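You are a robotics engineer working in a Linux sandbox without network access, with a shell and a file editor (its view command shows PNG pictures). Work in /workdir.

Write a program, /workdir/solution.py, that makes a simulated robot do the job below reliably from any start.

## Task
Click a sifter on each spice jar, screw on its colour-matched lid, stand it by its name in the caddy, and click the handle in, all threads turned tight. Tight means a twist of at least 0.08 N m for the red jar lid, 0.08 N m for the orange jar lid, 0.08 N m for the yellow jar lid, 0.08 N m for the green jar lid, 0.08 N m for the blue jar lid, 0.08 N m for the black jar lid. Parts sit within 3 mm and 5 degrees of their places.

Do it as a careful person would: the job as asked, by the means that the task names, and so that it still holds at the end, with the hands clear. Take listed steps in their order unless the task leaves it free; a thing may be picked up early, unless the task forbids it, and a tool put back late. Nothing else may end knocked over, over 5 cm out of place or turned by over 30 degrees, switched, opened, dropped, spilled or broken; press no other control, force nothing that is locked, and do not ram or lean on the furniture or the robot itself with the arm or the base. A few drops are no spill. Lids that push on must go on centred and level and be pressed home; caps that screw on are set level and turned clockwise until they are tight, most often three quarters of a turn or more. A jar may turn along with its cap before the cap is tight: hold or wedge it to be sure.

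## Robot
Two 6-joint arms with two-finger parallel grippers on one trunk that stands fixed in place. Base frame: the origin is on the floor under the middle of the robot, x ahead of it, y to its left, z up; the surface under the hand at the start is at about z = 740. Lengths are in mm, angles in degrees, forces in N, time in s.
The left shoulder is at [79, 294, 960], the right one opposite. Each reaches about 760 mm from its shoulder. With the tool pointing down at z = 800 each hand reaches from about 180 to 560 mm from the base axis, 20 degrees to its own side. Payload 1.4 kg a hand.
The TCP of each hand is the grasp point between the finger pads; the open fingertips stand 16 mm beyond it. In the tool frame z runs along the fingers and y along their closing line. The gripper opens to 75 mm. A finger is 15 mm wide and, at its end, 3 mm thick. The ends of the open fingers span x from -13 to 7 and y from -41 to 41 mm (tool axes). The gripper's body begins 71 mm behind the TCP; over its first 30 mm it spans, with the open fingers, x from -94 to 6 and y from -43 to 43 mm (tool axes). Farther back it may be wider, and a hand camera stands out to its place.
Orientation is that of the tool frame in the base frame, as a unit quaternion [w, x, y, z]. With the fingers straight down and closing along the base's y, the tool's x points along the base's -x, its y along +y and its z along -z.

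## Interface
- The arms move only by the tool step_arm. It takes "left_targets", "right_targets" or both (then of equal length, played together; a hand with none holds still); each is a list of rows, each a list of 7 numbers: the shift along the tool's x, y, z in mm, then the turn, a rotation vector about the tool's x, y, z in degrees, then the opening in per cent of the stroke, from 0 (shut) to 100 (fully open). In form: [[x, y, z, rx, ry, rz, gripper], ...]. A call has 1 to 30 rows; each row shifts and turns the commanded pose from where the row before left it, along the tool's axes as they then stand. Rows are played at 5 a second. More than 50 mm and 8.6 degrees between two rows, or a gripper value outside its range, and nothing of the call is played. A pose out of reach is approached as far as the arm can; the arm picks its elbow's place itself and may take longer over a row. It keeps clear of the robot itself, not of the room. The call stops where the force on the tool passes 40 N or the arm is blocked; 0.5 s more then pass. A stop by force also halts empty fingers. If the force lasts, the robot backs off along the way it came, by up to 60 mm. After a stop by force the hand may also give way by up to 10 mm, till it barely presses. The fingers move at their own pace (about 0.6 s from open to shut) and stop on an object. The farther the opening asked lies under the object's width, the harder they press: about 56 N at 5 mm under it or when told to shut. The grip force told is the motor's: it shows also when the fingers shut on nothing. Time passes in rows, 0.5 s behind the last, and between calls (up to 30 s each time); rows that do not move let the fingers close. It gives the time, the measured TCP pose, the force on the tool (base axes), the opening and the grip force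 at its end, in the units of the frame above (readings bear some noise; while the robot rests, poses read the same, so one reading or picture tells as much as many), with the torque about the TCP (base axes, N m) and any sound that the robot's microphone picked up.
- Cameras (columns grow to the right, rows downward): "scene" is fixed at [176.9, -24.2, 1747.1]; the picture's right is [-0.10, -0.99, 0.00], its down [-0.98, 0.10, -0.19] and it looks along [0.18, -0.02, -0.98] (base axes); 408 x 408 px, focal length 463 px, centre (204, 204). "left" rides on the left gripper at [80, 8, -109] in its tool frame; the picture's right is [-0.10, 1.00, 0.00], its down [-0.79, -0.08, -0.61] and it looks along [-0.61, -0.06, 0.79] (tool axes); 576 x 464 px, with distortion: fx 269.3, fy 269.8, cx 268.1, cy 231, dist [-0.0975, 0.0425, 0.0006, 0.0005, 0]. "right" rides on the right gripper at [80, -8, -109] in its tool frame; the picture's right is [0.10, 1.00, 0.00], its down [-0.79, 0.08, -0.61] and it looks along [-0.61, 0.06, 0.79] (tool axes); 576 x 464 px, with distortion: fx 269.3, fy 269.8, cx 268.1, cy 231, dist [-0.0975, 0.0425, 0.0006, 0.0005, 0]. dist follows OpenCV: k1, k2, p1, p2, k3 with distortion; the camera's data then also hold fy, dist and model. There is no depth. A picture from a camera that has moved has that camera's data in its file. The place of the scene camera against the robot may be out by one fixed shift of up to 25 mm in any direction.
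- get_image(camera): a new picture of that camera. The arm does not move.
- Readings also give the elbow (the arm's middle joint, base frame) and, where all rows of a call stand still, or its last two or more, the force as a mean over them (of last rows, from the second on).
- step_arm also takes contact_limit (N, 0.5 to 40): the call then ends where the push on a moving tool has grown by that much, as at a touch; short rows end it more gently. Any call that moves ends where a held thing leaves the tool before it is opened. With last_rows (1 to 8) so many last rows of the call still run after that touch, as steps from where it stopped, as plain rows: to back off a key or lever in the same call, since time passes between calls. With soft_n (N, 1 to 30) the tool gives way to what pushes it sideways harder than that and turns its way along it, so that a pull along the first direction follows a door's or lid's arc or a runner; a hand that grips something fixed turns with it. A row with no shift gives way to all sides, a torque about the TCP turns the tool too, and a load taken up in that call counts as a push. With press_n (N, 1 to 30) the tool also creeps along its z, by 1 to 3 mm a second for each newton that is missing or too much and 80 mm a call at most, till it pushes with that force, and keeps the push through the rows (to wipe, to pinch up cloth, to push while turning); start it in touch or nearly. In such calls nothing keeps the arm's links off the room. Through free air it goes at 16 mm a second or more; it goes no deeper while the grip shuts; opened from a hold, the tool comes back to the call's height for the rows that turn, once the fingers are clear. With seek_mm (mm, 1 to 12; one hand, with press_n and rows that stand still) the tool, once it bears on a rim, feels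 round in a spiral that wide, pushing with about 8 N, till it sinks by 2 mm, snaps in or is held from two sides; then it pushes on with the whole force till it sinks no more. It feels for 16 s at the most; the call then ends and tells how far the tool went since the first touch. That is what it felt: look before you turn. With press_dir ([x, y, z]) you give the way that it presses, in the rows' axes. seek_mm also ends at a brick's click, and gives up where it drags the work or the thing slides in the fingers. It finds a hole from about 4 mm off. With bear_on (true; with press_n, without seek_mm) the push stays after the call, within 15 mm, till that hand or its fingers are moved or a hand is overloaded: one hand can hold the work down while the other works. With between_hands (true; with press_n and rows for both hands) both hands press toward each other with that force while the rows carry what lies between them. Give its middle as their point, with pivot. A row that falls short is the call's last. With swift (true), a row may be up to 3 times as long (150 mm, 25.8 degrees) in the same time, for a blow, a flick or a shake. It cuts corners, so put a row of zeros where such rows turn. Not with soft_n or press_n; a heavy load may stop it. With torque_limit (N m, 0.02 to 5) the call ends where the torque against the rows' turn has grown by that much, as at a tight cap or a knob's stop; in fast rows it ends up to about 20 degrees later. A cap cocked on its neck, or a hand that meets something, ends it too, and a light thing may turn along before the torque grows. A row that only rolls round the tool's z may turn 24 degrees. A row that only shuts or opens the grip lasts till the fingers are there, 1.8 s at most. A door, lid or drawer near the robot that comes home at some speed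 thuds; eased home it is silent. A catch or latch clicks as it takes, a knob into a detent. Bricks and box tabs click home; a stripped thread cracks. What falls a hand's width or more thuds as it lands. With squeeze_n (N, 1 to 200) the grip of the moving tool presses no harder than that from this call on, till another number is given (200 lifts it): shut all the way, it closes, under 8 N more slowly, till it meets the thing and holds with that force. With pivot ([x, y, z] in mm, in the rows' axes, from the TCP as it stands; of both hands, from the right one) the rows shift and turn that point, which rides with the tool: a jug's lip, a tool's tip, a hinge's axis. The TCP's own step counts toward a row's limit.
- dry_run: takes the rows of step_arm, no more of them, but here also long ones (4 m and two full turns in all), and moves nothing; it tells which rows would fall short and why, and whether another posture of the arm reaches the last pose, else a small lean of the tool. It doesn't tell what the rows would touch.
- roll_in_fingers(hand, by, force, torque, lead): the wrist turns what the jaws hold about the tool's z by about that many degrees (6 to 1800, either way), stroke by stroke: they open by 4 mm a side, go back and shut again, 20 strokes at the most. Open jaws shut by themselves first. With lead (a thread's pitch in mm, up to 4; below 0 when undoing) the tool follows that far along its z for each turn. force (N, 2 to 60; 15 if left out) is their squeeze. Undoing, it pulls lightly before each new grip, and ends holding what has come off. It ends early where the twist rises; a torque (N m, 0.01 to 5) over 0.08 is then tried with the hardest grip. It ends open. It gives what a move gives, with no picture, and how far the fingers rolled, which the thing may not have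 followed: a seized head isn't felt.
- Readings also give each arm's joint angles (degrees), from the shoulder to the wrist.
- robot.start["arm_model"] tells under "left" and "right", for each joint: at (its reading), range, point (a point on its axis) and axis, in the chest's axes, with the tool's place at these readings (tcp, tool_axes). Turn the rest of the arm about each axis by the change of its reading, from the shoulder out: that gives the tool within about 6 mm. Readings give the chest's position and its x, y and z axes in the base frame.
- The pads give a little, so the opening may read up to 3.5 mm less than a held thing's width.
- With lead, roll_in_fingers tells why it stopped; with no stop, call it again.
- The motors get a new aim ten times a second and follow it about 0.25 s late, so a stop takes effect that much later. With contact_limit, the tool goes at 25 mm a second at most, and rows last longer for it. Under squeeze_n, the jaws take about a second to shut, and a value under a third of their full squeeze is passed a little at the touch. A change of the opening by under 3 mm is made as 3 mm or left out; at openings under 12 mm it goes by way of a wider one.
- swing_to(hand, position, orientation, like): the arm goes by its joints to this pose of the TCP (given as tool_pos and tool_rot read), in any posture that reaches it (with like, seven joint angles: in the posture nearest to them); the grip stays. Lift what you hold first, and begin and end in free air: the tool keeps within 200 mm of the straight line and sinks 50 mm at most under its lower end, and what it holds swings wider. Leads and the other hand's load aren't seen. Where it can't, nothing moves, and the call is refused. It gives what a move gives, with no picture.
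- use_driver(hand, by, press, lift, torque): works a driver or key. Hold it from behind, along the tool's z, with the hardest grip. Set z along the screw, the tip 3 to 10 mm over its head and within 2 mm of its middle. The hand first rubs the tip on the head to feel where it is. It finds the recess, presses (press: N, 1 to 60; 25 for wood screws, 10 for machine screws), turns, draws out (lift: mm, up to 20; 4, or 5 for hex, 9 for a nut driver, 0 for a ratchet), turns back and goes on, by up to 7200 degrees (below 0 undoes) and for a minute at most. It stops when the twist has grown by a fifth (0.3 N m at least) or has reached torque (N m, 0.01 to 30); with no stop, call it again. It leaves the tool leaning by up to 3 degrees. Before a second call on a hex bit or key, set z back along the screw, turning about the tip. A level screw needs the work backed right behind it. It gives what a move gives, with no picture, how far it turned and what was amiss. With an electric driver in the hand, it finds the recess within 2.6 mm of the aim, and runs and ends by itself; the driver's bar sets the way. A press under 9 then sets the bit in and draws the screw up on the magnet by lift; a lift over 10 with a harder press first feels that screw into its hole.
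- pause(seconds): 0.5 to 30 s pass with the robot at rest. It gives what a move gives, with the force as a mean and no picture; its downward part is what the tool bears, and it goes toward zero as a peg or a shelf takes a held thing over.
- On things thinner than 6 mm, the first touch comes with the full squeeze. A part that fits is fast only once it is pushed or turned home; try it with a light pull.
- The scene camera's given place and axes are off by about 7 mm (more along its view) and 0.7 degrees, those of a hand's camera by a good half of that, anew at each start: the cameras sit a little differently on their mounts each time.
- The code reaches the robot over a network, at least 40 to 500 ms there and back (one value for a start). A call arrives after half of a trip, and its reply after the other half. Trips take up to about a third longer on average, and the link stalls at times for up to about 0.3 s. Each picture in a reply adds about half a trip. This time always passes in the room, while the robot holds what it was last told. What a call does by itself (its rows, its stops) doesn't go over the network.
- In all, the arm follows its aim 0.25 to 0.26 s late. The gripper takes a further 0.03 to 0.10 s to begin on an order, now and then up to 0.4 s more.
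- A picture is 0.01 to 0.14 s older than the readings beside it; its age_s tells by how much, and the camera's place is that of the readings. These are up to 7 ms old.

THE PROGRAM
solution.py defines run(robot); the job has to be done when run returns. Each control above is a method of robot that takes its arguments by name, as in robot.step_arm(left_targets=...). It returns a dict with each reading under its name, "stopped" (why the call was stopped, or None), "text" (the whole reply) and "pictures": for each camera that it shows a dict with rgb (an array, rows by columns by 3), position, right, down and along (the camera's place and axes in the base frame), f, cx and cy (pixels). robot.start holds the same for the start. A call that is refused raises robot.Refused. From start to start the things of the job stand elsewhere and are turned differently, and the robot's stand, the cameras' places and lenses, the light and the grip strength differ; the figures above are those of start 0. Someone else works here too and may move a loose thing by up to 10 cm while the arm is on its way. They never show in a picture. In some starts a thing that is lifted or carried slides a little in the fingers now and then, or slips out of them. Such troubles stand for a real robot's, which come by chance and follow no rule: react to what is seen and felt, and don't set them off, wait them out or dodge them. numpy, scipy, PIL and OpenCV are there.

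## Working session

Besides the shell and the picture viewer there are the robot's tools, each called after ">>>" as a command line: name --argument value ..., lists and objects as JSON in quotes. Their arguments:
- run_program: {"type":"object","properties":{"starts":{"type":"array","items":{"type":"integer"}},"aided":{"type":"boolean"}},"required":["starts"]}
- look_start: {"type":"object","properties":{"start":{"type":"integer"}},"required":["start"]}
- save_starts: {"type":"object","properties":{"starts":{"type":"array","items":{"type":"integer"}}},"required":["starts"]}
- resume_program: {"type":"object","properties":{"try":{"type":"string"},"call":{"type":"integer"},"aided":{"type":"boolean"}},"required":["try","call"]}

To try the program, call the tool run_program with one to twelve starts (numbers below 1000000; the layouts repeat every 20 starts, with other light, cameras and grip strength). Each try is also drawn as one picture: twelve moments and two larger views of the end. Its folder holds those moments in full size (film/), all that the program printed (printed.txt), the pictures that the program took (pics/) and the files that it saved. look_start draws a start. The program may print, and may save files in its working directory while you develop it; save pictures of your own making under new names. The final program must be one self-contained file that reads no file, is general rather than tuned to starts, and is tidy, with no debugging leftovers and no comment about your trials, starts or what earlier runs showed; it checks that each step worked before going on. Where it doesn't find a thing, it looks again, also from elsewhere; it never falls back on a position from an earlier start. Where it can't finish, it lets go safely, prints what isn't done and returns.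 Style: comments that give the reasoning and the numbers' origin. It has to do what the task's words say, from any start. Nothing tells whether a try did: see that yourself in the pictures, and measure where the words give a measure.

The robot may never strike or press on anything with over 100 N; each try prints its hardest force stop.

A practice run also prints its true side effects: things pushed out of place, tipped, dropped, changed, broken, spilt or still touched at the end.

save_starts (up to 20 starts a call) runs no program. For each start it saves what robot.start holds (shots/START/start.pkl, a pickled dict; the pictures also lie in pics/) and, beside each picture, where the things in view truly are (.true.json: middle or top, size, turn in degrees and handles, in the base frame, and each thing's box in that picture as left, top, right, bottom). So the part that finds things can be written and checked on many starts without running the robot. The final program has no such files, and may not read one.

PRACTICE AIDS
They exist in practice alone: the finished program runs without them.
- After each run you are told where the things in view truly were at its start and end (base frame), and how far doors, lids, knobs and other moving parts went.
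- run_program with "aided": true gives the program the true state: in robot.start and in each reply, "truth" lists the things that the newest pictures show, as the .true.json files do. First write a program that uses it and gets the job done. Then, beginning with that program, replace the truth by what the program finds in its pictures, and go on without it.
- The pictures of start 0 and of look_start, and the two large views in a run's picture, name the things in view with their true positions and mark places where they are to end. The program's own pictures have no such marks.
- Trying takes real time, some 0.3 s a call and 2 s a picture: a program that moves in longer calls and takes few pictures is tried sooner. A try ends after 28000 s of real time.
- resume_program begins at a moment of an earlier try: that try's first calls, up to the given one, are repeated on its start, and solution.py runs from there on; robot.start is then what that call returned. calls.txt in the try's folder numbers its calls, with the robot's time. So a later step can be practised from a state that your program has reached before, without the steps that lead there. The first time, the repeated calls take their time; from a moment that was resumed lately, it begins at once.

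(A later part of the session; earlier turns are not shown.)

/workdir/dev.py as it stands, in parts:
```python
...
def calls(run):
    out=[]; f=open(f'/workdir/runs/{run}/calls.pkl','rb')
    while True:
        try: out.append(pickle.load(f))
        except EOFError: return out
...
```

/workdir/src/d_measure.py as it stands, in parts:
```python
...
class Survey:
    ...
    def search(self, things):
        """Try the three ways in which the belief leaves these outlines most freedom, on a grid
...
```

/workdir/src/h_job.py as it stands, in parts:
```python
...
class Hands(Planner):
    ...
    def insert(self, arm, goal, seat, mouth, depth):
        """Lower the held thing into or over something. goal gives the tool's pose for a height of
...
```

```bash
cd /workdir; sed -n 291,560p src/h_job.py; cat trial.py lg.sh sb.sh
```

```text
        if not handle.fast:
            raise Setback("the handle didn't click in")

    def put_back(self, arm):
        """Put the handle back in its stand, or anything else down on a free place nearby."""
        thing = arm.held
        if thing is self.handle:
            seat = frame(UP * STAND_FLOOR)
            self.insert(arm, lambda z: self.handle_pose(self.stand, seat, z), self.stand, STAND_SIZE[2], STAND_FLOOR)
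            thing.put(seat, LOOSE_IN_STAND, self.stand)
            self.let_go(arm)
            return
        pitch = attitude(self.aimed(arm, thing.at, 0))[1]
        here = {(arm, pitch): (0, 0)}
        place = self.halfway(thing, here, here)
        if place is None:
            raise Setback(f"there is no room to set the {thing} down")
        self.set_down(arm, place, self.holds(thing, place, here)[arm, pitch][1])

    def carries(self, arm):
        return arm.held in self.things and arm.held.holder is arm

    def note_fall(self, thing):
        """Look for a fallen thing below the hand; the handle may have dropped back into its holes."""
        if thing is self.handle:
            holder = min(self.stand, self.caddy, key=lambda holder: apart(holder.at, thing.at))
            thing.put(frame(UP * (STAND_FLOOR if holder is self.stand else HANDLE_RESTS)), LOOSE_IN_STAND, holder)
        else:
            thing.stand(*thing.at[:2])
        self.missed.add(thing)

    def unclasp(self):
        """Open the hands that have lost their load, or that hold something fixed."""
        for arm in self.arms:
            if self.carries(arm):
                if arm.still_holds():
                    arm.take(arm.held, WEIGHT[arm.held.kind])
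                    continue
                self.note_fall(arm.held)
            if arm.held or arm.opening == 0:
                self.let_go(arm)


# --------------------------------------------------------------------------
# The job
# --------------------------------------------------------------------------

# Places (for the left arm; mirrored for the right), heading, pitch and lean from which a hand's camera
# looks the table over. They differ in every joint, which tells the joints' errors apart.
LOOKOUTS = (((310, 100, 955), -5, 5, 0), ((420, 110, 955), 5, 22, -10), ((330, 280, 940), 15, 10, 10),
            ((320, 30, 935), -70, 10, -12), ((340, 60, 935), 35, 15, 0))
# Places whose surroundings together cover what the hands can reach.
DISTRICTS = np.array([(280, 0), (300, -250), (330, -480), (560, -400), (600, -130), (600, 200), (300, 280)], float)
MOST_STEPS, MOST_SETBACKS = 120, 30     # the job takes some 30 steps


class Job(Hands):
    def __init__(self, robot):
        super().__init__(robot)
        self.searches = 0

    def get_bearings(self):
        survey = self.overview()
        for arm in self.arms:
            side = SIDE[arm.hand]
            for (x, y, z), heading, pitch, lean in LOOKOUTS:
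                self.travel(arm, pointing([x, y * side, z], heading * side, pitch, lean * side))
                self.look(arm)
        if not self.known:
            raise Setback("nothing of the job is to be seen")
        survey.view.pose = self.scene_camera(self.belief.mean)
        self.map_table(survey.view)

    def comb_table(self):
        """Look everywhere for what hasn't been found, each time from another side."""
        self.searches += 1
        self.overview()
        for place in DISTRICTS:
            views = list(self.viewpoints(place))
            if views and len(self.known) < len(self.things):
                arm, pose = views[self.searches % len(views)]
                self.travel(arm, pose)
                self.look(arm)

    def find_missed(self):
        """Look for what isn't in its place: from above, then from close by and from several sides."""
        if self.missed:
            self.overview()
        for thing in [t for t in self.things if t in self.missed]:
            for arm, pose in self.viewpoints(thing.at) if thing in self.missed else ():
                if thing in self.missed:
                    self.travel(arm, pose)
                    self.look(arm)
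            if thing in self.missed:
                print(f"The {thing} can't be found.")
                self.missed.discard(thing)
                # The handle is tall: keep clear of where it may still be.
                thing.put(thing.pose() if thing is self.handle else None, np.zeros(6))

    def keen(self, arm):
        """Changing arms takes time."""
        return 0.0 if arm.parked else 0.6

    def nearest_foot(self, point):
        return min(apart(point, arm.chain.foot) for arm in self.arms)

    def jars_at_hand(self):
        return [thing for thing in self.loose() if thing.kind == "jar"]

    def relays(self, thing, here, there):
        """No one grip serves at both ends: set the thing down in between."""
        place = self.halfway(thing, here, there)
        if place is not None:
            yield lambda: self.shift(thing, place, here)

    def bench_steps(self):
        """Lids are turned with the hand upright, which only reaches 46 cm: bring the jars within that."""
        for jar in sorted(self.jars_at_hand(), key=lambda jar: self.nearest_foot(jar.at)):
            if not jar.fast and not self.turnable(jar):
                here = self.holds(jar, jar.at)
                place = self.bench(jar, here)
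                if place is not None:
                    yield lambda: self.shift(jar, place, here)

    def sifter_steps(self):
        sifters = [thing for thing in self.loose() if thing.kind == "sifter"]
        jars = [jar for jar in self.jars_at_hand() if not jar.top]
        if not (sifters and jars):
            return
        heres = {sifter: self.holds(sifter, sifter.at) for sifter in sifters}
        theres = {jar: self.holds(sifters[0], jar.at + UP * SIFTER_RESTS, onto=jar) for jar in jars}
        ways = {sifter: [(shared(heres[sifter], theres[jar]), jar) for jar in jars
                         if shared(heres[sifter], theres[jar])] for sifter in sifters}
        # The sifter with the fewest jars open to it chooses first.
        for sifter in sorted(sifters, key=lambda s: (not ways[s], len(ways[s]), self.nearest_foot(s.at))):
            if ways[sifter]:
                way, jar = max(ways[sifter], key=lambda option: option[0][0] + self.keen(option[0][1]))
                yield lambda: self.click_sifter(sifter, jar, *way[1:])
            else:
                yield from self.relays(sifter, heres[sifter], max(theres.values(), key=len))

    def lid_steps(self):
        options = []
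        for jar in [jar for jar in self.jars_at_hand() if jar.top and not jar.fast]:
            lid, spans = self.lid_of(jar), {arm: self.turning_range(arm, jar, jar.at) for arm in self.arms}
            there = {(arm, 0): ((span[1] - span[0]) / 100, span) for arm, span in spans.items() if span}
            if jar.top == "lid" and there:
                arm = max(there, key=lambda grip: there[grip][0])[0]
                yield lambda: self.tighten(jar, arm, spans[arm])
            elif lid in self.loose():
                here = self.holds(lid, lid.at)
                way = shared(here, there)
                rank = way[0] / 10 + self.keen(way[1]) if way else max([self.keen(a) for a, _ in here] + [0])
                options.append((rank, lid, jar, way, here, there))
        for _, lid, jar, way, here, there in sorted(options, key=lambda option: -option[0]):
            if way:
                yield lambda: self.put_lid_on(jar, way[1], *way[3:])
            else:
                yield from self.relays(lid, here, there)

    def well_steps(self, jars):
        """Far wells first: reaching for them, the hand's camera passes low over the near ones."""
        for jar in sorted(jars, key=lambda jar: -self.nearest_foot(self.well(jar)) - self.well(jar)[0] / 2):
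            here, there = self.holds(jar, jar.at), self.holds(jar, self.well(jar))
            way = shared(here, there)
            if way:
                yield lambda: self.stand_in_well(jar, *way[1:])
            else:
                yield from self.relays(jar, here, there)

    def handle_steps(self):
        handle = self.handle
        if (handle in self.known and handle.holder and not handle.fast
                and all(jar.holder is self.caddy for jar in self.jars)):
            options = [(merit, arm, grip, seat) for arm in self.arms for merit, grip, seat in self.handle_grasps(arm)]
            if options:
                yield lambda: self.fit_handle(*max(options, key=lambda option: option[0])[1:])

    def clearing_steps(self, needs):
        """Where the hand can't get to one of these things at its place, move away what is in its way."""
        for thing, base in needs:
            for other in [] if self.holds(thing, base) else self.loose():
                if other is thing or apart(other.at, base) > 200:
                    continue
                with self.supposing(other, NOWHERE):
                    grips = foremost(self.holds(thing, base))
                here = self.holds(other, other.at)

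                def judge(place):
                    leg = shared(here, self.holds(other, place, foremost(here)))
                    with self.supposing(other, place):
                        if leg and self.holds(thing, base, grips):
                            return leg[0] + 3 * (other.kind == "jar" and self.turnable(other))

                if grips and here:
                    place = self.best_spot(other, 15, lambda places: -distances(places, other.at) / 300, judge)
                    if place is not None:
                        yield lambda: self.shift(other, place, here)

    def steps(self):
        """All that can be done next, in the task's order. Only what can't be done at all is passed over."""
        def where(things):
            return [(thing, thing.at) for thing in things if thing in self.loose()]

        if not self.bare.any():
            yield self.get_bearings
        if len(self.known) < len(self.things) and self.searches < 3:
            yield self.comb_table
        yield from self.bench_steps()
        yield from self.sifter_steps()
        yield from self.clearing_steps(where(self.sifters))
        yield from self.lid_steps()
        yield from self.clearing_steps(where(self.lids + [jar for jar in self.jars if not jar.fast]))
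        if self.caddy in self.known:
            capped = [jar for jar in self.jars_at_hand() if jar.fast]
            yield from self.well_steps(capped)
            yield from self.clearing_steps(where(capped) + [(jar, self.well(jar)) for jar in capped])
            yield from self.handle_steps()
        if not all(arm.parked for arm in self.arms):
            yield self.overview     # the hands end clear of the work, and all is checked once more

    def next_step(self):
        self.sort_colours()
        return next(self.steps(), None)

    def work(self):
        setbacks = 0
        for count in itertools.count():
            try:
                self.attempt = None
                self.unclasp()
                self.find_missed()
                for arm in self.arms:
                    if arm.held:
                        self.put_back(arm)
                if count >= MOST_STEPS or setbacks >= MOST_SETBACKS:
                    for arm in self.arms:
                        self.park(arm)
                    break
                step = self.next_step()
                if step is None:
                    break
                step()
            except (Setback, self.robot.Refused) as setback:
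                print(f"Setback: {setback}.")
                setbacks += 1
                self.failed += [self.attempt] if self.attempt else []
                if setbacks > MOST_SETBACKS + 3:
                    break
        self.report()

    def report(self):
        undone = []
        for jar in self.jars:
            lacks = [words for words, done in (("sifter", jar.top), ("tight lid", jar.fast),
                                               ("place in the caddy", jar.holder is self.caddy)) if not done]
            undone += [f"the {jar} lacks its {', '.join(lacks)}"] if lacks else []
        undone += [] if self.handle.fast else ["the handle isn't clicked in"]
        undone += [f"the {arm.hand} hand still holds the {arm.held}" for arm in self.arms if arm.held]
        print("Not done: " + "; ".join(undone) + "." if undone else "The job is done.")


def run(robot):
    Job(robot).work()
"""dev wrapper: logs, annotated pictures, state snapshots"""
import sys; sys.path.insert(0,'/workdir')
import dev, os, pickle, time, traceback, numpy as np, cv2
COL={'paprika':'red','cayenne':'orange','curry':'yellow','thyme':'green','garlic':'blue','pepper':'black'}
def build(src=None):
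    S=dev.load(src); sys.modules['sol']=S; return S
class Stop(BaseException): pass
def instrument(S,R,out,pics=True,snap=True):
    def log(*a): print('[%d|%.0f]'%(R.n,R.clock),*a,file=out,flush=True)
    said=set()
    def pr(*a):
        log('PRINT',*a)
        if a not in said and (len(said)<8 or 'Setback' not in a[0]): print(*a); said.add(a)
    S.print=pr
    S.log=log; depth=[0]
    def fmt(x):
        if isinstance(x,S.Arm): return x.hand[0].upper()
        if isinstance(x,(float,np.floating)): return '%.1f'%x
        if isinstance(x,np.ndarray): return str(np.round(x[:3,3] if x.ndim==2 else x,1))
        if isinstance(x,(tuple,list)): return '('+','.join(map(fmt,x))+')'
        return '' if callable(x) or isinstance(x,dict) else str(x)
    def wrap(cls,name,after=None,before=True):
        if not hasattr(cls,name): return
        f=getattr(cls,name)
        def g(s,*a,**k):
            if before: log(name,*map(fmt,a))
            r=f(s,*a,**k)
            if after: after(s,r,*a)
            return r
        setattr(cls,name,g)
    for n in 'pick set_down shift insert press_home click_sifter put_lid_on turn_lid tighten stand_in_well fit_handle put_back comb_table overview'.split(): wrap(S.Job,n)
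    wrap(S.Job,'clasp',lambda s,r,a,t,*_:log('  clasped w=%.1f'%a.width,'local',fmt(t.local())),False)
    def settled(a,r,goal,point,*_): log('  settled',fmt(a.miss(goal,point)),'rot',fmt(S.twist(goal,a.pose())[3:]))
    wrap(S.Arm,'settle',settled,False)
    def bore(a,r,poses,forces,point,*_): log('  bear F=%.0f'%forces[-1],'miss',fmt(a.miss(poses[-1],point)),'z=%.1f'%(S.carry(a.pose(),point)[2]-740),'hd=%.0f'%S.attitude(a.pose())[0],'ft',fmt(a.force),'tq=%.3f'%a.twist,'w=%.1f'%a.width,a.reply.get('heard') or '')
    wrap(S.Arm,'bear',bore,False)
    study=S.Room.study
    def st(s,survey):
        before={t:t.at.copy() for t in s.known}; held={a:(a.held,a.held.local()) for a in s.arms if a.held}; ap={a:a.pose() for a in s.arms}
        t0=time.process_time(); r=study(s,survey); R.k+=1
        a=next((a for a in s.arms if a.mount[0] in survey.camera_index),None)
        sup=[v for t,v in survey.support.items() if survey.visible[t]>.5]
        msg='  pic %d %s n=%d sup=%.2f'%(R.k,a.hand if a else 'scene',len(sup),np.median(sup) if sup else 0)
        if a: msg+=' dhand '+fmt(S.twist(ap[a],a.pose())[:3])
        for a,(h,l) in held.items(): msg+=' held %.2f d%s'%(survey.support.get(h,0),fmt(S.twist(l,h.local())))
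        mv=['%s%s'%(t,fmt(t.at-before[t])) for t in s.known if t in before and t.holder is None and np.linalg.norm(t.at-before[t])>4]
        if mv and R.k>4: msg+=' MOVED '+';'.join(mv)
        new=[str(t) for t in s.known if t not in before]
        if new: msg+=' new %d'%len(new)
        if s.missed: msg+=' MISSED '+','.join(map(str,s.missed))
        log(msg,'cpu %.1f'%(time.process_time()-t0))
        if pics: os.makedirs('ann',exist_ok=True); cv2.imwrite('ann/%03d.jpg'%R.k,dev.draw(S,survey),[cv2.IMWRITE_JPEG_QUALITY,85])
        return r
    S.Room.study=st
    sc=S.Room.sort_colours
    def sort(s):
        b=[t.colour for t in s.jars+s.all_lids]; sc(s)
        if b!=[t.colour for t in s.jars+s.all_lids]: log('RECOLOURED',[(c,str(t),dict(t.votes)) for c,t in zip(b,s.jars+s.all_lids) if c!=t.colour])
    S.Room.sort_colours=sort
    ns=S.Job.next_step
    def nx(s):
        if snap:
            os.makedirs('state',exist_ok=True); rs=[(o,o.robot) for o in [s,*s.arms]]
            for o,_ in rs: o.robot=None
            pickle.dump(s,open('state/%d.pkl'%R.n,'wb'))
            for o,r in rs: o.robot=r
        t0=time.process_time(); r=ns(s); log('--- next (plan %.1fs)'%(time.process_time()-t0)); return r
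    S.Job.next_step=nx
    return log
def run(robot,mode=None):
    open('src.py','w').write(dev.source())
    S=build(); R=dev.Recorder(robot); log=instrument(S,R,open('log.txt','w'))
    try:
        if mode: mode(S,R,int(os.getcwd().split('start')[-1].split('_')[0]))
        else: S.run(R)
    except Stop: log('STOP')
    except Exception: log(traceback.format_exc()); print(traceback.format_exc()[-400:])
    log('END')
def restore(S,R,run,n):
    j=pickle.load(open(f'/workdir/runs/{run}/state/{n}.pkl','rb'))
    for o in [j,*j.arms]: o.robot=R
    return j
#!/bin/bash
tail -n +${2:-1} /workdir/runs/$1/log.txt | sed 's/, \[740.0, 820.0\]//; s/\.0,/,/g; s/\.0\]/]/g; s/  */ /g' | cut -c1-${3:-220}
#!/bin/bash
# sb.sh run n [before] [after]
f=/workdir/runs/$1/log.txt; l=$(grep -n "PRINT" $f | sed -n "$2p" | cut -d: -f1); a=$((l-${3:-8})); b=$((l+${4:-2}))
sed -n "${a},${b}p" $f | sed 's/\.0,/,/g; s/\.0\]/]/g; s/  */ /g; s/ cpu.*//; s/; the commanded pose.*//; s/(the readings.*//; s/PRINT Setback/SB/' | cut -c1-${5:-170}
```

```bash
cd /workdir; for s in 72 73 74 75 76 77 78 79 80 81 82 83; do echo "== $s: $(tail -1 runs/021_start$s/log.txt | cut -c1-20)"; grep PRINT runs/021_start$s/log.txt | sed 's/PRINT Setback: /SB /; s/PRINT //' | cut -c1-130 | awk '{k=$0; sub(/^\[[0-9|]*\] /,"",k); if(k==p){c++} else {if(c>0)print "      x" c; c=0; print; p=k}} END{if(c>0)print "      x" c}' | head -24; done
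```

```text
== 72: [656|1546] END
[656|1546] The job is done.
== 73: [771|1537] END
[59|128] SB the right arm stopped in row 7 (right hand): the held thing left the tool.
[65|144] SB the red jar isn't to be seen in its place.
[599|1180] SB the right arm stopped in row 6 (right hand): the held thing left the tool.
[609|1201] The blue jar can't be found.
[771|1537] Not done: the blue jar lacks its place in the caddy; the handle isn't clicked in.
== 74: [784|1502] END
[61|133] SB the right arm stopped in row 6 (right hand): the held thing left the tool.
[148|277] SB the sifter keeps landing on the rim of the black jar.
[662|1269] SB the left arm stopped in row 1 (left hand): the force on the tool passed its limit at 40 N (the readings are from aft
[784|1502] The job is done.
== 75: [980|2051] END
[31|70] SB the right arm stopped in row 7 (right hand): the held thing left the tool.
[369|724] SB the left arm stopped in row 7 (left hand): the held thing left the tool.
[379|748] The orange lid can't be found.
[494|1000] SB the red jar is gone from its place, and may be in the way.
[515|1047] SB the left arm stopped in row 7 (left hand): the held thing left the tool.
[529|1077] SB the red jar is gone from its place, and may be in the way.
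      x2
[586|1211] SB the right arm stopped in row 7 (right hand): the held thing left the tool.
[600|1241] SB the red jar is gone from its place, and may be in the way.
      x21
[980|2051] Not done: the green jar lacks its place in the caddy; the blue jar lacks its place in the caddy; the black jar lacks it
== 76: [1766|3565] END
[795|1520] SB the handle keeps landing on the rim of the caddy.
[852|1616] SB the handle keeps landing on the rim of the stand.
      x2
[991|1820] SB the handle isn't to be seen in its place.
[1000|1842] The handle can't be found.
      x85
[1766|3565] Not done: the handle isn't clicked in.
== 77: [734|1675] END
[62|159] SB the green jar is gone from its place, and may be in the way.
[70|180] The green jar can't be found.
[234|557] SB the sifter isn't to be seen in its place.
[302|684] SB the sifter keeps landing on the rim of the black jar.
[734|1675] Not done: the green jar lacks its sifter, tight lid, place in the caddy; the handle isn't clicked in.
== 78: [859|1644] END
[708|1369] SB the caddy isn't to be seen in its place.
[713|1387] SB the left arm didn't get to where it was sent.
      x11
[741|1428] SB the handle isn't to be seen in its place.
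[808|1544] SB the handle keeps landing on the rim of the caddy.
[822|1568] SB no clear way for the left arm.
[825|1579] SB the handle isn't to be seen in its place.
[859|1644] The job is done.
== 79: [787|1462] END
[653|1224] SB the caddy isn't to be seen in its place.
[787|1462] The job is done.
== 80: [877|1514] END
[689|1334] SB the handle doesn't lie in the fingers as it should.
      x1
[735|1408] SB the stand isn't to be seen in its place.
[741|1421] SB the handle doesn't lie in the fingers as it should.
      x30
[877|1514] Not done: the handle isn't clicked in; the left hand still holds the handle.
== 81: [818|1603] END
[211|411] SB the blue lid isn't to be seen in its place.
[609|1242] SB the left arm stopped in row 1 (left hand): the force on the tool passed its limit at 40 N (the readings are from aft
[669|1340] SB the orange jar keeps landing on the rim of the caddy.
[818|1603] The job is done.
== 82: [692|1438] END
[692|1438] The job is done.
== 83: [800|1502] END
[231|414] SB the sifter keeps landing on the rim of the yellow jar.
[716|1363] SB the handle doesn't lie in the fingers as it should.
      x1
[800|1502] The job is done.
```

```bash
cd /workdir; for r in 021_start73:1 021_start73:3 021_start74:1 021_start75:1 021_start75:2 021_start75:5 ; do echo "=== $r"; ./sb.sh ${r%:*} ${r#*:} 6 4 200; done; grep -n "left the tool" runs/021_start75/calls.txt | head -3; cat dev.py | head -80
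```

```text
=== 021_start73:1
[51|112] shift red jar [ 360. -204. 740.] 
[51|112] pick R red jar 50 45.8
[53|118] pic 20 right n=7 sup=0.88 dhand [-0.4 -0.6 -0.7]
[55|123] settled [-0.1 -0.9 1. ] rot [ 0.4 -0.5 -0.2]
[57|125] clasped w=43.9 local [36.7 0. 39.4]
[57|125] set_down R [ 360. -204. 740.] 27.7
[59|128] SB: the right arm stopped in row 7 (right hand): the held thing left the tool.
[61|131] overview
[63|136] pic 21 scene n=21 sup=0.93
[63|136] --- next (plan 1.7s)
[63|136] shift red jar [ 324. -204. 740.] 
=== 021_start73:3
[590|1166] stand_in_well blue jar R 45 1.3 28.4
[590|1166] pick R blue jar 45 1.3
[592|1169] pic 122 right n=3 sup=0.89 dhand [ 0.3 -2.1 0.3]
[595|1174] settled [-1.2 0.4 -0.9] rot [0. 0. 0.3]
[597|1177] clasped w=44.7 local [49.9 0. 60.5]
[597|1177] insert R caddy 30.0 8.0
[599|1180] SB: the right arm stopped in row 6 (right hand): the held thing left the tool.
[601|1183] overview
[603|1186] pic 123 scene n=9 sup=0.82 MISSED blue jar
[605|1190] pic 124 right n=6 sup=0.92 dhand [-0.3 0.1 0.1] MISSED blue jar
[607|1194] pic 125 right n=4 sup=0.88 dhand [-0.3 -0.5 -0.2] MISSED blue jar
=== 021_start74:1
[54|117] shift red jar [264. 264. 740.] 
[54|117] pick R red jar 45 42.0
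[56|124] pic 20 right n=6 sup=0.91 dhand [-0.1 0.1 -0.2]
[57|127] settled [-1. 0.1 0.4] rot [0.1 0.2 0. ]
[59|130] clasped w=43.9 local [33.4 -0. 41.3]
[59|130] set_down R [264. 264. 740.] 80.1
[61|133] SB: the right arm stopped in row 6 (right hand): the held thing left the tool.
[63|136] overview
[65|141] pic 21 scene n=21 sup=0.95 MOVED red jar[-12.2 -1.5 -0. ]
[65|141] --- next (plan 0.9s)
[65|141] shift red jar [ 444. -432. 740.] 
=== 021_start75:1
[24|56] shift red jar [ 468. -348. 740.] 
[24|56] pick R red jar 10 8.6
[26|61] pic 12 right n=4 sup=0.96 dhand [ 0.4 -0.4 -0.3]
[27|64] settled [-0.3 -0.8 1.4] rot [ 0.1 -0.2 -0. ]
[29|67] clasped w=44.0 local [ 7.2 0. 56. ]
[29|67] set_down R [ 468. -348. 740.] -6.7
[31|70] SB: the right arm stopped in row 7 (right hand): the held thing left the tool.
[33|72] overview
[35|76] pic 13 scene n=21 sup=0.95 MOVED caddy[ 3.6 -6.3 -0. ];stand[ 4.1 -6.5 -0. ];green jar[ 3.1 -6.7 0. ];blue jar[ 2.8 -6.1 -0. ];black jar[ 3. -6.5 0. ];red jar[204.5 109.5 0. ];orange jar[ 2.6 
[35|76] --- next (plan 0.8s)
[35|76] shift black jar [ 456. -384. 740.] 
=== 021_start75:2
[358|705] pic 80 left n=4 sup=0.80 dhand [-0.6 -0.7 -0.3]
[360|707] pic 81 left n=3 sup=0.90 dhand [ 0.2 -0.6 0.1]
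[363|712] settled [2.6 1.7 0.8] rot [0.2 0.5 0.2]
[365|715] clasped w=44.4 local [ 2.1 -0. 21.7]
[365|715] set_down L [264. 60. 740.] -59.6
[367|721] pic 82 left n=2 sup=0.96 dhand [ 0.1 0.1 -0.2] held 0.97 d[-0.6 -0. 0. 0. -0.1 0. ]
[369|724] SB: the left arm stopped in row 7 (left hand): the held thing left the tool.
[371|727] overview
[373|732] pic 83 scene n=13 sup=0.85 MISSED orange lid
[375|738] pic 84 left n=5 sup=0.87 dhand [ 0.2 -0. 0.1] MISSED orange lid
[377|742] pic 85 left n=6 sup=1.00 dhand [ 0.2 0.8 -0.1] MISSED orange lid
=== 021_start75:5
[504|1021] stand_in_well yellow jar L 45 -64.5 -29.9
[504|1021] pick L yellow jar 45 -64.5
[508|1036] pic 125 left n=4 sup=0.96 dhand [0.6 0.3 0.2] MISSED red jar
[511|1042] settled [ 0.6 -0.4 3.3] rot [-0.1 -0.6 -0.3]
[513|1044] clasped w=44.6 local [54.7 -0. 61.4]
[513|1044] insert L caddy 30.0 8.0
[515|1047] SB: the left arm stopped in row 7 (left hand): the held thing left the tool.
[517|1050] overview
[520|1057] pic 126 scene n=11 sup=0.87 MOVED yellow jar[3. 5.2 0. ]
[520|1057] --- next (plan 0.5s)
[520|1057] stand_in_well yellow jar R 50 55.5 67.8
"""development helpers: build, record, replay, draw"""
import glob, pickle, json, os, sys, time, types
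import numpy as np, cv2
np.set_printoptions(precision=2,suppress=True,linewidth=200)
def source(): return ''.join(open(f).read() for f in sorted(glob.glob('/workdir/src/*.py')))
def load(src=None):
    m=types.ModuleType('sol'); src=src or source(); fn='/tmp/sol_%d.py'%os.getpid(); open(fn,'w').write(src); exec(compile(src,fn,'exec'),m.__dict__); return m
def strip(r):
    r=dict(r); r['pictures']={c:{k:v for k,v in p.items() if k!='rgb'} for c,p in r.get('pictures',{}).items()}; return r
class Recorder:
    def __init__(s,robot):
        s._r=robot; s.Refused=robot.Refused; s.start=robot.start; s.n=0; s.k=0; s.clock=0; s.f=open('calls.pkl','wb'); pickle.dump(('start',{},strip(robot.start)),s.f); s.truth=robot.start.get('truth')
    def __getattr__(s,name):
        def call(**kw):
            s.n+=1
            try: r=getattr(s._r,name)(**kw)
            except s.Refused as e:
                pickle.dump((name,kw,{'refused':str(e)}),s.f); s.f.flush(); raise
            pickle.dump((name,kw,strip(r)),s.f); s.f.flush(); s.truth=r.get('truth') or s.truth; s.clock=r.get('clock',s.clock); return r
        return call
def calls(run):
    out=[]; f=open(f'/workdir/runs/{run}/calls.pkl','rb')
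    while True:
        try: out.append(pickle.load(f))
        except EOFError: return out
def pic_files(run):
    fs=sorted(glob.glob(f'/workdir/runs/{run}/pics/*.png'),key=lambda f:int(os.path.basename(f).split('_')[0])); return [f for f in fs if not os.path.basename(f).startswith('000_')]
def with_rgb(run,k,r):
    r=dict(r); r['pictures']={c:dict(p,rgb=cv2.imread(f'/workdir/runs/{run}/pics/000_{c}.png' if k<0 else pic_files(run)[k])[:,:,::-1].copy()) for c,p in r['pictures'].items()}; return r
class End(BaseException): pass
class Replay:
    class Refused(Exception): pass
    def __init__(s,run,stop=10**9):
        s.run=run; s.c=calls(run); s.n=0; s.stop=stop; s.kk=-1; s.k=0; s.clock=0; s.start=with_rgb(run,-1,s.c[0][2]); s.truth=s.start.get('truth')
    def __getattr__(s,name):
        def call(**kw):
            s.n+=1
            if s.n>=min(len(s.c),s.stop) or s.c[s.n][0]!=name: raise End(s.n)
            r=s.c[s.n][2]
            if 'refused' in r: raise s.Refused(r['refused'])
            s.truth=r.get('truth') or s.truth
            s.kk+=name=='get_image'; s.clock=r.get('clock',s.clock)
            return with_rgb(s.run,s.kk,r)
        return call
def draw(S,survey,k=2):
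    v=survey.view; im=v.rgb[:,:,::-1].copy(); cs,_=cv2.findContours(v.hidden,cv2.RETR_LIST,cv2.CHAIN_APPROX_SIMPLE); cv2.drawContours(im,cs,-1,(255,0,255),1)
    im=cv2.resize(im,None,fx=k,fy=k,interpolation=cv2.INTER_CUBIC)
    for t in [S.Trace(v,th,survey.things) for th in survey.things if th.rough is not None]:
        if len(t)<12: continue
        o,ok=t.edges(v,2); px=v.project(t.points())
        for p,g in zip(px,ok&(abs(o)<.9)): cv2.circle(im,tuple(int(x) for x in ((p+.5)*k-.5)*16),int(8*k),(0,255,0) if g else (0,0,255),-1,cv2.LINE_AA,4)
        cv2.putText(im,'%.2f'%survey.support.get(t.thing,0),tuple(int(x) for x in px.mean(0)*k),0,.2*k,(255,0,0),1,cv2.LINE_AA)
    return im
def sheet(ims,cols,path='/workdir/v/a.png'):
    h=max(i.shape[0] for i in ims); w=max(i.shape[1] for i in ims)
    ims=[np.pad(i,((0,h-i.shape[0]),(0,w-i.shape[1]),(0,0))) for i in ims]
    while len(ims)%cols: ims.append(np.zeros_like(ims[0]))
    cv2.imwrite(path,np.vstack([np.hstack(ims[i:i+cols]) for i in range(0,len(ims),cols)]))
```

```bash
cd /workdir; ls runs/021_start75 | head -20; cat runs/021_start75/printed.txt | tail -20 | cut -c1-400; sed -n 25,34p runs/021_start75/calls.txt | cut -c1-300; cat cl.py; cat sh.py
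```

```text
ann
calls.pkl
calls.txt
film
film.png
log.txt
pics
printed.txt
solution.py
src.py
state
Setback: the right arm stopped in row 7 (right hand): the held thing left the tool.
Setback: the left arm stopped in row 7 (left hand): the held thing left the tool.
The orange lid can't be found.
Setback: the red jar is gone from its place, and may be in the way.
Not done: the green jar lacks its place in the caddy; the blue jar lacks its place in the caddy; the black jar lacks its place in the caddy; the red jar lacks its sifter, tight lid, place in the caddy; the orange jar lacks its tight lid, place in the caddy; the yellow jar lacks its place in the caddy; the handle isn't clicked in.
25 61.4 s step_arm
26 61.5 s get_image
27 64.4 s step_arm
28 65.9 s step_arm
29 66.9 s step_arm
30 68.7 s step_arm
31 69.5 s swing_to
32 70.5 s step_arm
33 72.2 s step_arm
34 76.2 s step_arm
import sys
from dev import *
STD=('clock','tool_pos','tool_rot','ft_force','mean force','torque:','grip_','joint angles','elbow:','chest','joints allow','taken')
def extra(r): return ' | '.join(l for l in r.get('text','').split('\n') if not (any(k in l[:32] for k in STD)))+r.get('refused','')
if __name__=='__main__':
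    C=calls(sys.argv[1]); a,b=(int(sys.argv[2]),int(sys.argv[3])) if len(sys.argv)>2 else (0,10**9)
    for i,(n,kw,r) in enumerate(C):
        if not a<=i<=b: continue
        e=extra(r); h='left' if 'left_targets' in kw or kw.get('hand')=='left' else 'right'
        if len(sys.argv)>2 and 'clock' in r: print(i,n[:5],h[0],len(kw.get(h+'_targets',[])),{k:v for k,v in kw.items() if 'targets' not in k and k!='hand'},r['clock'],r[h+'_tool_pos'],'F',r[h+'_ft_force'],'T',r[h+'_torque'],'w',r[h+'_grip_width'],e)
        elif e: print(i,n,h,e)
"""sh.py run:pic[:x0,y0,x1,y1] ... -> v/a.png (annotated pictures; coordinates in the 2x image)"""
from dev import *
ims=[]; cols=2; sc=1
for a in sys.argv[1:]:
    if a[0]=='c': cols=int(a[1:]); continue
    if a[0]=='s': sc=float(a[1:]); continue
    p=a.split(':'); run=p[0] if '_' in p[0] else glob.glob(f'runs/{p[0]}_*')[0][5:]
    for k in p[1].split(','):
        raw=k[0]=='r'; k=int(k.lstrip('r'))
        im=cv2.resize(cv2.imread(pic_files(run)[k-1]),None,fx=2,fy=2,interpolation=cv2.INTER_CUBIC) if raw else cv2.imread(f'runs/{run}/ann/{k:03d}.jpg')
        if len(p)>2: x0,y0,x1,y1=map(int,p[2].split(',')); im=im[y0:y1,x0:x1]
        im=cv2.resize(im,None,fx=sc,fy=sc,interpolation=cv2.INTER_AREA if sc<1 else cv2.INTER_CUBIC)
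        ims.append(cv2.putText(im.copy(),f'{run} {k}',(5,16),0,.5,(0,0,255),1))
sheet(ims,cols)
```

View /workdir/runs/021_start75/film.png

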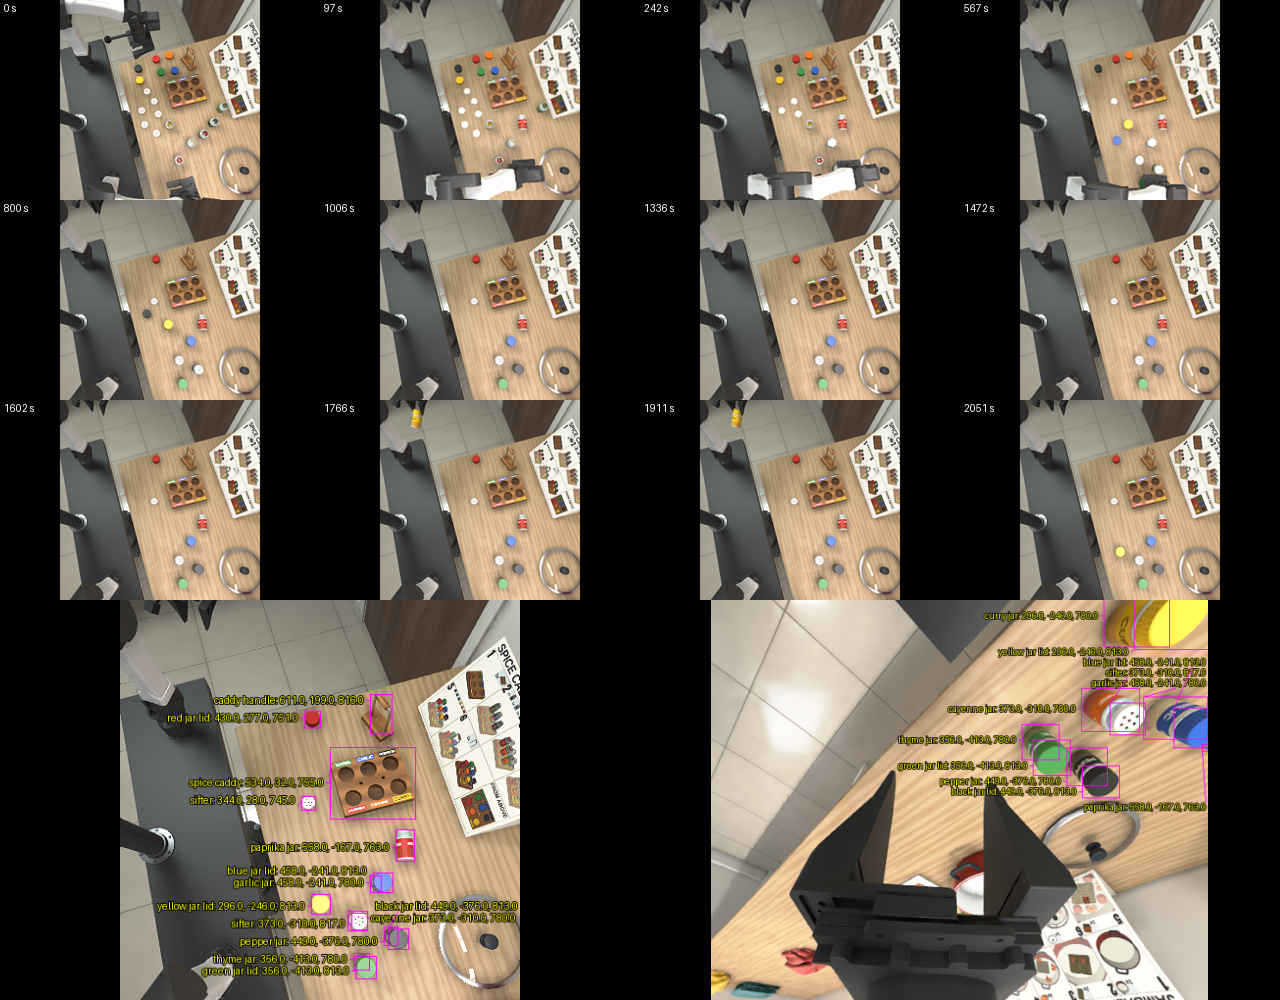

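```bash
cd /workdir; cat > t15.py <<'E'
from dev import *
import re
for run in sorted(os.listdir('runs')):
    if run[:3] not in('020','021'): continue
    C=calls(run)
    for i,(n,kw,r) in enumerate(C):
        if 'left the tool' in str(r.get('stopped')):
            h='left' if 'left_targets' in kw else 'right'
            j=i-1
            while 'clock' not in C[j][2] or h+'_tool_pos' not in C[j][2]: j-=1
            p0=np.array(C[j][2][h+'_tool_pos']); p1=np.array(r[h+'_tool_pos'])
            rows=np.array(kw[h+'_targets'])
            print(run,i,h,re.search(r'row \d+',r['stopped']).group(0),'of',len(rows),'from',p0,'moved',p1-p0,'w',C[j][2][h+'_grip_width'],r[h+'_grip_width'],'heard',r.get('heard'),[C[k][2].get('heard') for k in range(i+1,i+4)], 'steps',np.linalg.norm(rows[:9,:3],axis=1).round(0))
E
python t15.py; python - <<'E'
import sys; sys.path.insert(0,'/workdir')
from dev import *
print(calls('021_start75')[30][2]['text'])
E
```

```text
020_start63 55 right row 7 of 30 from [ 615.1 -236.6  793.3] moved [  3.7  -0.4 102.8] w 44.2 0.0 heard None [None, None, None] steps [21. 18. 25. 25. 18.  8.  8. 10. 15.]
020_start65 617 right row 7 of 26 from [ 399.1 -332.1  821.2] moved [  3.5  -1.3 107.8] w 44.5 13.3 heard None [None, None, None] steps [12. 19. 26. 26. 19.  7.  9.  9. 14.]
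020_start68 32 right row 6 of 24 from [ 577.8 -349.5  793.5] moved [ 1.3  0.1 89.2] w 44.0 0.0 heard None [None, None, None] steps [27. 18. 25. 25.  7.  7.  9. 14. 19.]
020_start68 634 left row 11 of 14 from [366.8 -12.7 825.7] moved [121.6 -45.2  56.2] w 44.3 0.0 heard None [None, None, None] steps [16. 18. 17.  7.  9. 13. 20. 25. 28.]
020_start70 992 left row 15 of 15 from [ 443.  -173.8  823.7] moved [75.  89.1 57.1] w 44.8 0.0 heard None [None, None, None] steps [33. 21. 11. 10.  8.  9. 13. 17. 21.]
021_start73 58 right row 7 of 29 from [ 671.9 -243.1  790.8] moved [ 1.9  0.6 97.4] w 43.9 0.0 heard None [None, None, None] steps [29. 15. 22. 24. 22.  2.  5. 13. 10.]
021_start73 598 right row 6 of 20 from [ 497.6 -288.2  810.4] moved [  7.2   0.  105.8] w 44.7 0.0 heard None [None, None, None] steps [19. 15. 22. 24. 22. 15.  5. 13. 11.]
021_start74 60 right row 6 of 30 from [ 658.9 -177.7  786.1] moved [ 3.9  0.4 94.5] w 43.9 0.0 heard None [None, None, None] steps [37. 15. 22. 24. 22. 15.  6.  8.  7.]
021_start75 30 right row 7 of 15 from [ 534.3 -227.6  794.9] moved [  2.8   0.5 106.6] w 44.0 0.0 heard None [None, None, None] steps [27. 15. 22. 24. 22.  4.  5. 13. 17.]
021_start75 368 left row 7 of 8 from [262.8  71.5 873. ] moved [ -2.5  -1.7 -73.9] w 44.4 0.0 heard thud ['thud', None, None] steps [ 4.  2. 11. 17. 23. 23. 17.  6.]
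021_start75 514 left row 7 of 24 from [ 309.8 -215.2  823.4] moved [  5.5  -0.6 113.2] w 44.6 0.0 heard None [None, None, None] steps [33. 15. 22. 24. 22. 15.  5.  4. 11.]
021_start75 585 right row 7 of 26 from [314.9 268.9 832.9] moved [  3.7   0.4 109.1] w 44.6 0.0 heard None [None, None, None] steps [34. 16. 22. 24. 22. 15.  6.  6.  8.]
clock: 68.7
left_tool_pos: [194.3, 470.4, 999.6]
left_tool_rot: [-0.02, -0.413, 0.91, -0.014]
left_ft_force: [0.9, 0.8, -0.6]
left_torque: [0.02, -0.04, 0.04]
left_grip_width: 75.0
left_grip_force: 0.1
left_joint angles: [-51.5, 0.1, 0.0, 100.6, 82.0, 89.7, -2.7]
left_elbow: [73.1, 316.1, 1224.2]
right_tool_pos: [537.1, -227.1, 901.5]
right_tool_rot: [0.095, -0.111, 0.989, 0.012]
right_ft_force: [0.9, -0.9, 0.1]
right_torque: [0.01, -0.03, 0.04]
right_grip_width: 0.0
right_grip_force: 40.0
right_joint angles: [8.7, 52.3, 0.0, 46.0, 70.8, 89.1, -4.0]
right_elbow: [285.9, -264.8, 1122.2]
right joints allow a turn about the tool's z of: [120.0, -110.0]
chest position: [-0.1, -0.1, 960.1]
chest axes: [[1.0, 0.0, 0.0], [0.0, 1.0, 0.0], [0.0, 0.0, 1.0]]
stopped in row 7 (right hand): the held thing left the tool; the commanded pose is now the measured one
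```

```bash
cd /workdir; ./lg.sh 021_start77 1 230 | head -62
```

```text
[0|0] --- next (plan 0.0s)
[0|0] overview
[3|8] pic 1 scene n=20 sup=0.95 new 21 cpu 4.4
[5|18] pic 2 left n=14 sup=0.99 dhand [ 5.5 -4.1 1.9] cpu 0.6
[7|21] pic 3 left n=8 sup=0.97 dhand [ 1.6 0.7 -0.5] cpu 0.3
[9|25] pic 4 left n=4 sup=1.00 dhand [-0.4 0. -0.5] cpu 0.2
[11|30] pic 5 left n=8 sup=0.99 dhand [ 0.4 -0.4 -1.2] cpu 0.3
[13|37] pic 6 left n=9 sup=1.00 dhand [ 0.1 -0.1 0.1] cpu 0.4
[16|48] pic 7 right n=15 sup=1.00 dhand [12.2 17.4 0.2] cpu 0.7
[18|51] pic 8 right n=10 sup=0.95 dhand [-0.5 0.9 0.4] cpu 0.3
[20|55] pic 9 right n=6 sup=0.91 dhand [-0.9 0.4 0.1] cpu 0.2
[22|61] pic 10 right n=9 sup=1.00 dhand [-0.3 -0.4 -0.4] cpu 0.3
[24|67] pic 11 right n=12 sup=0.99 dhand [-0.2 0.4 -0.2] cpu 0.4
[24|67] --- next (plan 2.6s)
[24|67] shift black jar [348. 48. 740.] 
[24|67] pick R black jar 10 3.7
[26|75] pic 12 right n=4 sup=0.93 dhand [-0.4 -0.4 -2.6] cpu 0.2
[29|82] settled [ 0.5 -0.7 0.5] rot [-0. -0.1 -0.1]
[31|86] clasped w=43.6 local [ 7.9 0. 55.7]
[31|86] set_down R [348. 48. 740.] 50.4
[33|92] pic 13 right n=6 sup=0.97 dhand [-0.5 -0.6 -0.6] held 0.74 d[-0.8 0.1 0.2 -0.1 -0.3 0. ] cpu 0.3
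[35|95] pic 14 right n=6 sup=0.97 dhand [-0.6 -1.4 0.5] held 0.82 d[-0. 0.1 -0.6 -0. -0.3 0. ] cpu 0.2
[39|103] pic 15 right n=9 sup=0.98 dhand [ 0.7 -1.7 -0.3] cpu 0.3
[39|103] --- next (plan 1.8s)
[39|103] shift green jar [ 456. -384. 740.] 
[39|103] pick R green jar 28 14.6
[41|110] pic 16 right n=3 sup=0.95 dhand [-0.5 -0.1 -0.1] cpu 0.2
[43|116] settled [-0.8 0. -0.4] rot [0.3 0. 0. ]
[45|120] clasped w=44.3 local [20.6 -0. 50.5]
[45|120] set_down R [ 456. -384. 740.] -12.0
[47|125] pic 17 right n=4 sup=0.96 dhand [1.8 0.2 0.8] held 0.98 d[ 0.7 -0.2 -0.1 0.2 0. -0.1] cpu 0.2
[49|129] pic 18 right n=4 sup=0.96 dhand [0.6 0.8 0.7] held 0.98 d[ 0. -0. 0.2 0. 0.1 -0. ] cpu 0.1
[53|137] pic 19 right n=3 sup=0.96 dhand [0.4 0.9 0.3] cpu 0.1
[53|137] --- next (plan 1.9s)
[53|137] shift red jar [ 420. -480. 740.] 
[53|137] pick R red jar 28 4.2
[55|143] pic 20 right n=1 sup=0.93 dhand [-0.9 0.9 -1.1] cpu 0.1
[58|150] settled [ 0.6 -0.8 0.1] rot [ 0.5 -0.5 -0.3]
[60|154] clasped w=43.9 local [22.4 -0. 49.8]
[60|154] set_down R [ 420. -480. 740.] -26.6
[62|159] pic 21 right n=3 sup=0.97 dhand [0.7 0.1 0.5] held 0.97 d[-0.1 -0.2 0.8 0.3 -0. -0.2] MISSED green jar cpu 0.4
[62|159] PRINT Setback: the green jar is gone from its place, and may be in the way.
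[62|159] overview
[64|164] pic 22 scene n=20 sup=0.94 held 0.00 d[-0. -0. -0. 0. -0. -0.] MISSED green jar cpu 0.7
[66|169] pic 23 right n=4 sup=0.98 dhand [0.7 0.5 0.1] held 0.98 d[-0. 0. 0.1 0. 0. -0. ] MISSED green jar cpu 0.4
[68|173] pic 24 right n=12 sup=1.00 dhand [0.2 0.7 0.2] held 0.98 d[ 0. -0. 0.1 0. 0.1 -0. ] MISSED green jar cpu 0.6
[70|180] pic 25 right n=2 sup=0.95 dhand [-0. 0.8 0.2] held 0.95 d[-0. -0. 0. -0. -0. 0.] MISSED green jar cpu 0.4
[70|180] PRINT The green jar can't be found.
[70|180] put_back R
[70|180] set_down R [ 456. -384. 740.] -12.0
[72|186] pic 26 right n=3 sup=0.97 dhand [0.8 1.3 0.1] held 0.98 d[ 0.1 0. -0.1 -0. 0.1 0. ] cpu 0.4
[74|190] pic 27 right n=2 sup=0.92 dhand [-0.1 -0.1 0.2] held 0.94 d[ 0.2 0. 0.1 -0. 0.3 0. ] cpu 0.4
[78|198] pic 28 right n=2 sup=0.94 dhand [0.2 0.7 0.2] cpu 0.3
[78|198] --- next (plan 0.0s)
[78|198] comb_table
[78|198] overview
[80|203] pic 29 scene n=20 sup=0.94 cpu 0.6
[82|209] pic 30 left n=14 sup=1.00 dhand [-0.3 -0.2 0.2] cpu 0.6
[85|222] pic 31 right n=5 sup=1.00 dhand [-0.1 -0.1 0. ] cpu 0.4
[87|227] pic 32 right n=9 sup=1.00 dhand [0.1 0.5 0.2] cpu 0.4
[89|230] pic 33 right n=13 sup=0.93 dhand [ 0. -0.3 -0.1] cpu 0.5
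[91|235] pic 34 right n=11 sup=0.90 dhand [-0.9 0.2 -1. ] cpu 0.5
```

```bash
cd /workdir; python sh.py c3 s0.5 021_start77:18,19,20,21,22,23; python cl.py 021_start77 48 62 | cut -c1-200
```

```text
48 step_ r 10 {} 129.0 [431.3, -382.3, 803.2] F [0.6, 0.1, -1.0] T [0.0, 0.08, -0.03] w 44.3 
50 step_ r 10 {} 132.8 [431.7, -380.9, 785.8] F [-1.5, 0.0, 2.8] T [0.0, -0.01, 0.02] w 44.3 
51 step_ r 1 {} 134.1 [435.4, -381.8, 785.6] F [-0.5, 0.6, 1.9] T [0.02, 0.03, 0.04] w 59.0 
52 step_ r 8 {} 136.7 [436.1, -382.3, 848.5] F [0.0, 0.1, -1.1] T [-0.01, 0.01, 0.01] w 59.0 
54 step_ r 13 {} 143.0 [609.8, -261.6, 852.9] F [1.6, -0.1, 1.3] T [-0.01, 0.0, 0.03] w 61.9 
56 step_ r 11 {} 146.9 [607.7, -261.5, 789.4] F [-0.6, -0.2, -0.1] T [0.01, 0.01, -0.02] w 61.9 
57 step_ r 4 {} 148.7 [607.6, -262.1, 789.0] F [0.9, 0.4, 1.4] T [0.0, 0.03, 0.0] w 61.9 
58 step_ r 4 {} 150.4 [607.3, -262.0, 787.1] F [-0.5, 0.4, -0.1] T [0.03, -0.02, 0.06] w 61.9 
59 step_ r 1 {'squeeze_n': 56} 152.3 [607.4, -262.1, 786.8] F [-1.6, -0.9, 0.5] T [0.01, -0.04, 0.01] w 43.9 
60 step_ r 2 {} 153.6 [607.4, -262.1, 786.8] F [-1.4, -0.1, 1.3] T [0.03, -0.01, -0.02] w 43.9 
61 step_ r 23 {} 159.2 [354.7, -449.3, 901.6] F [1.7, 0.3, -0.5] T [-0.04, 0.02, -0.03] w 43.9 
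```

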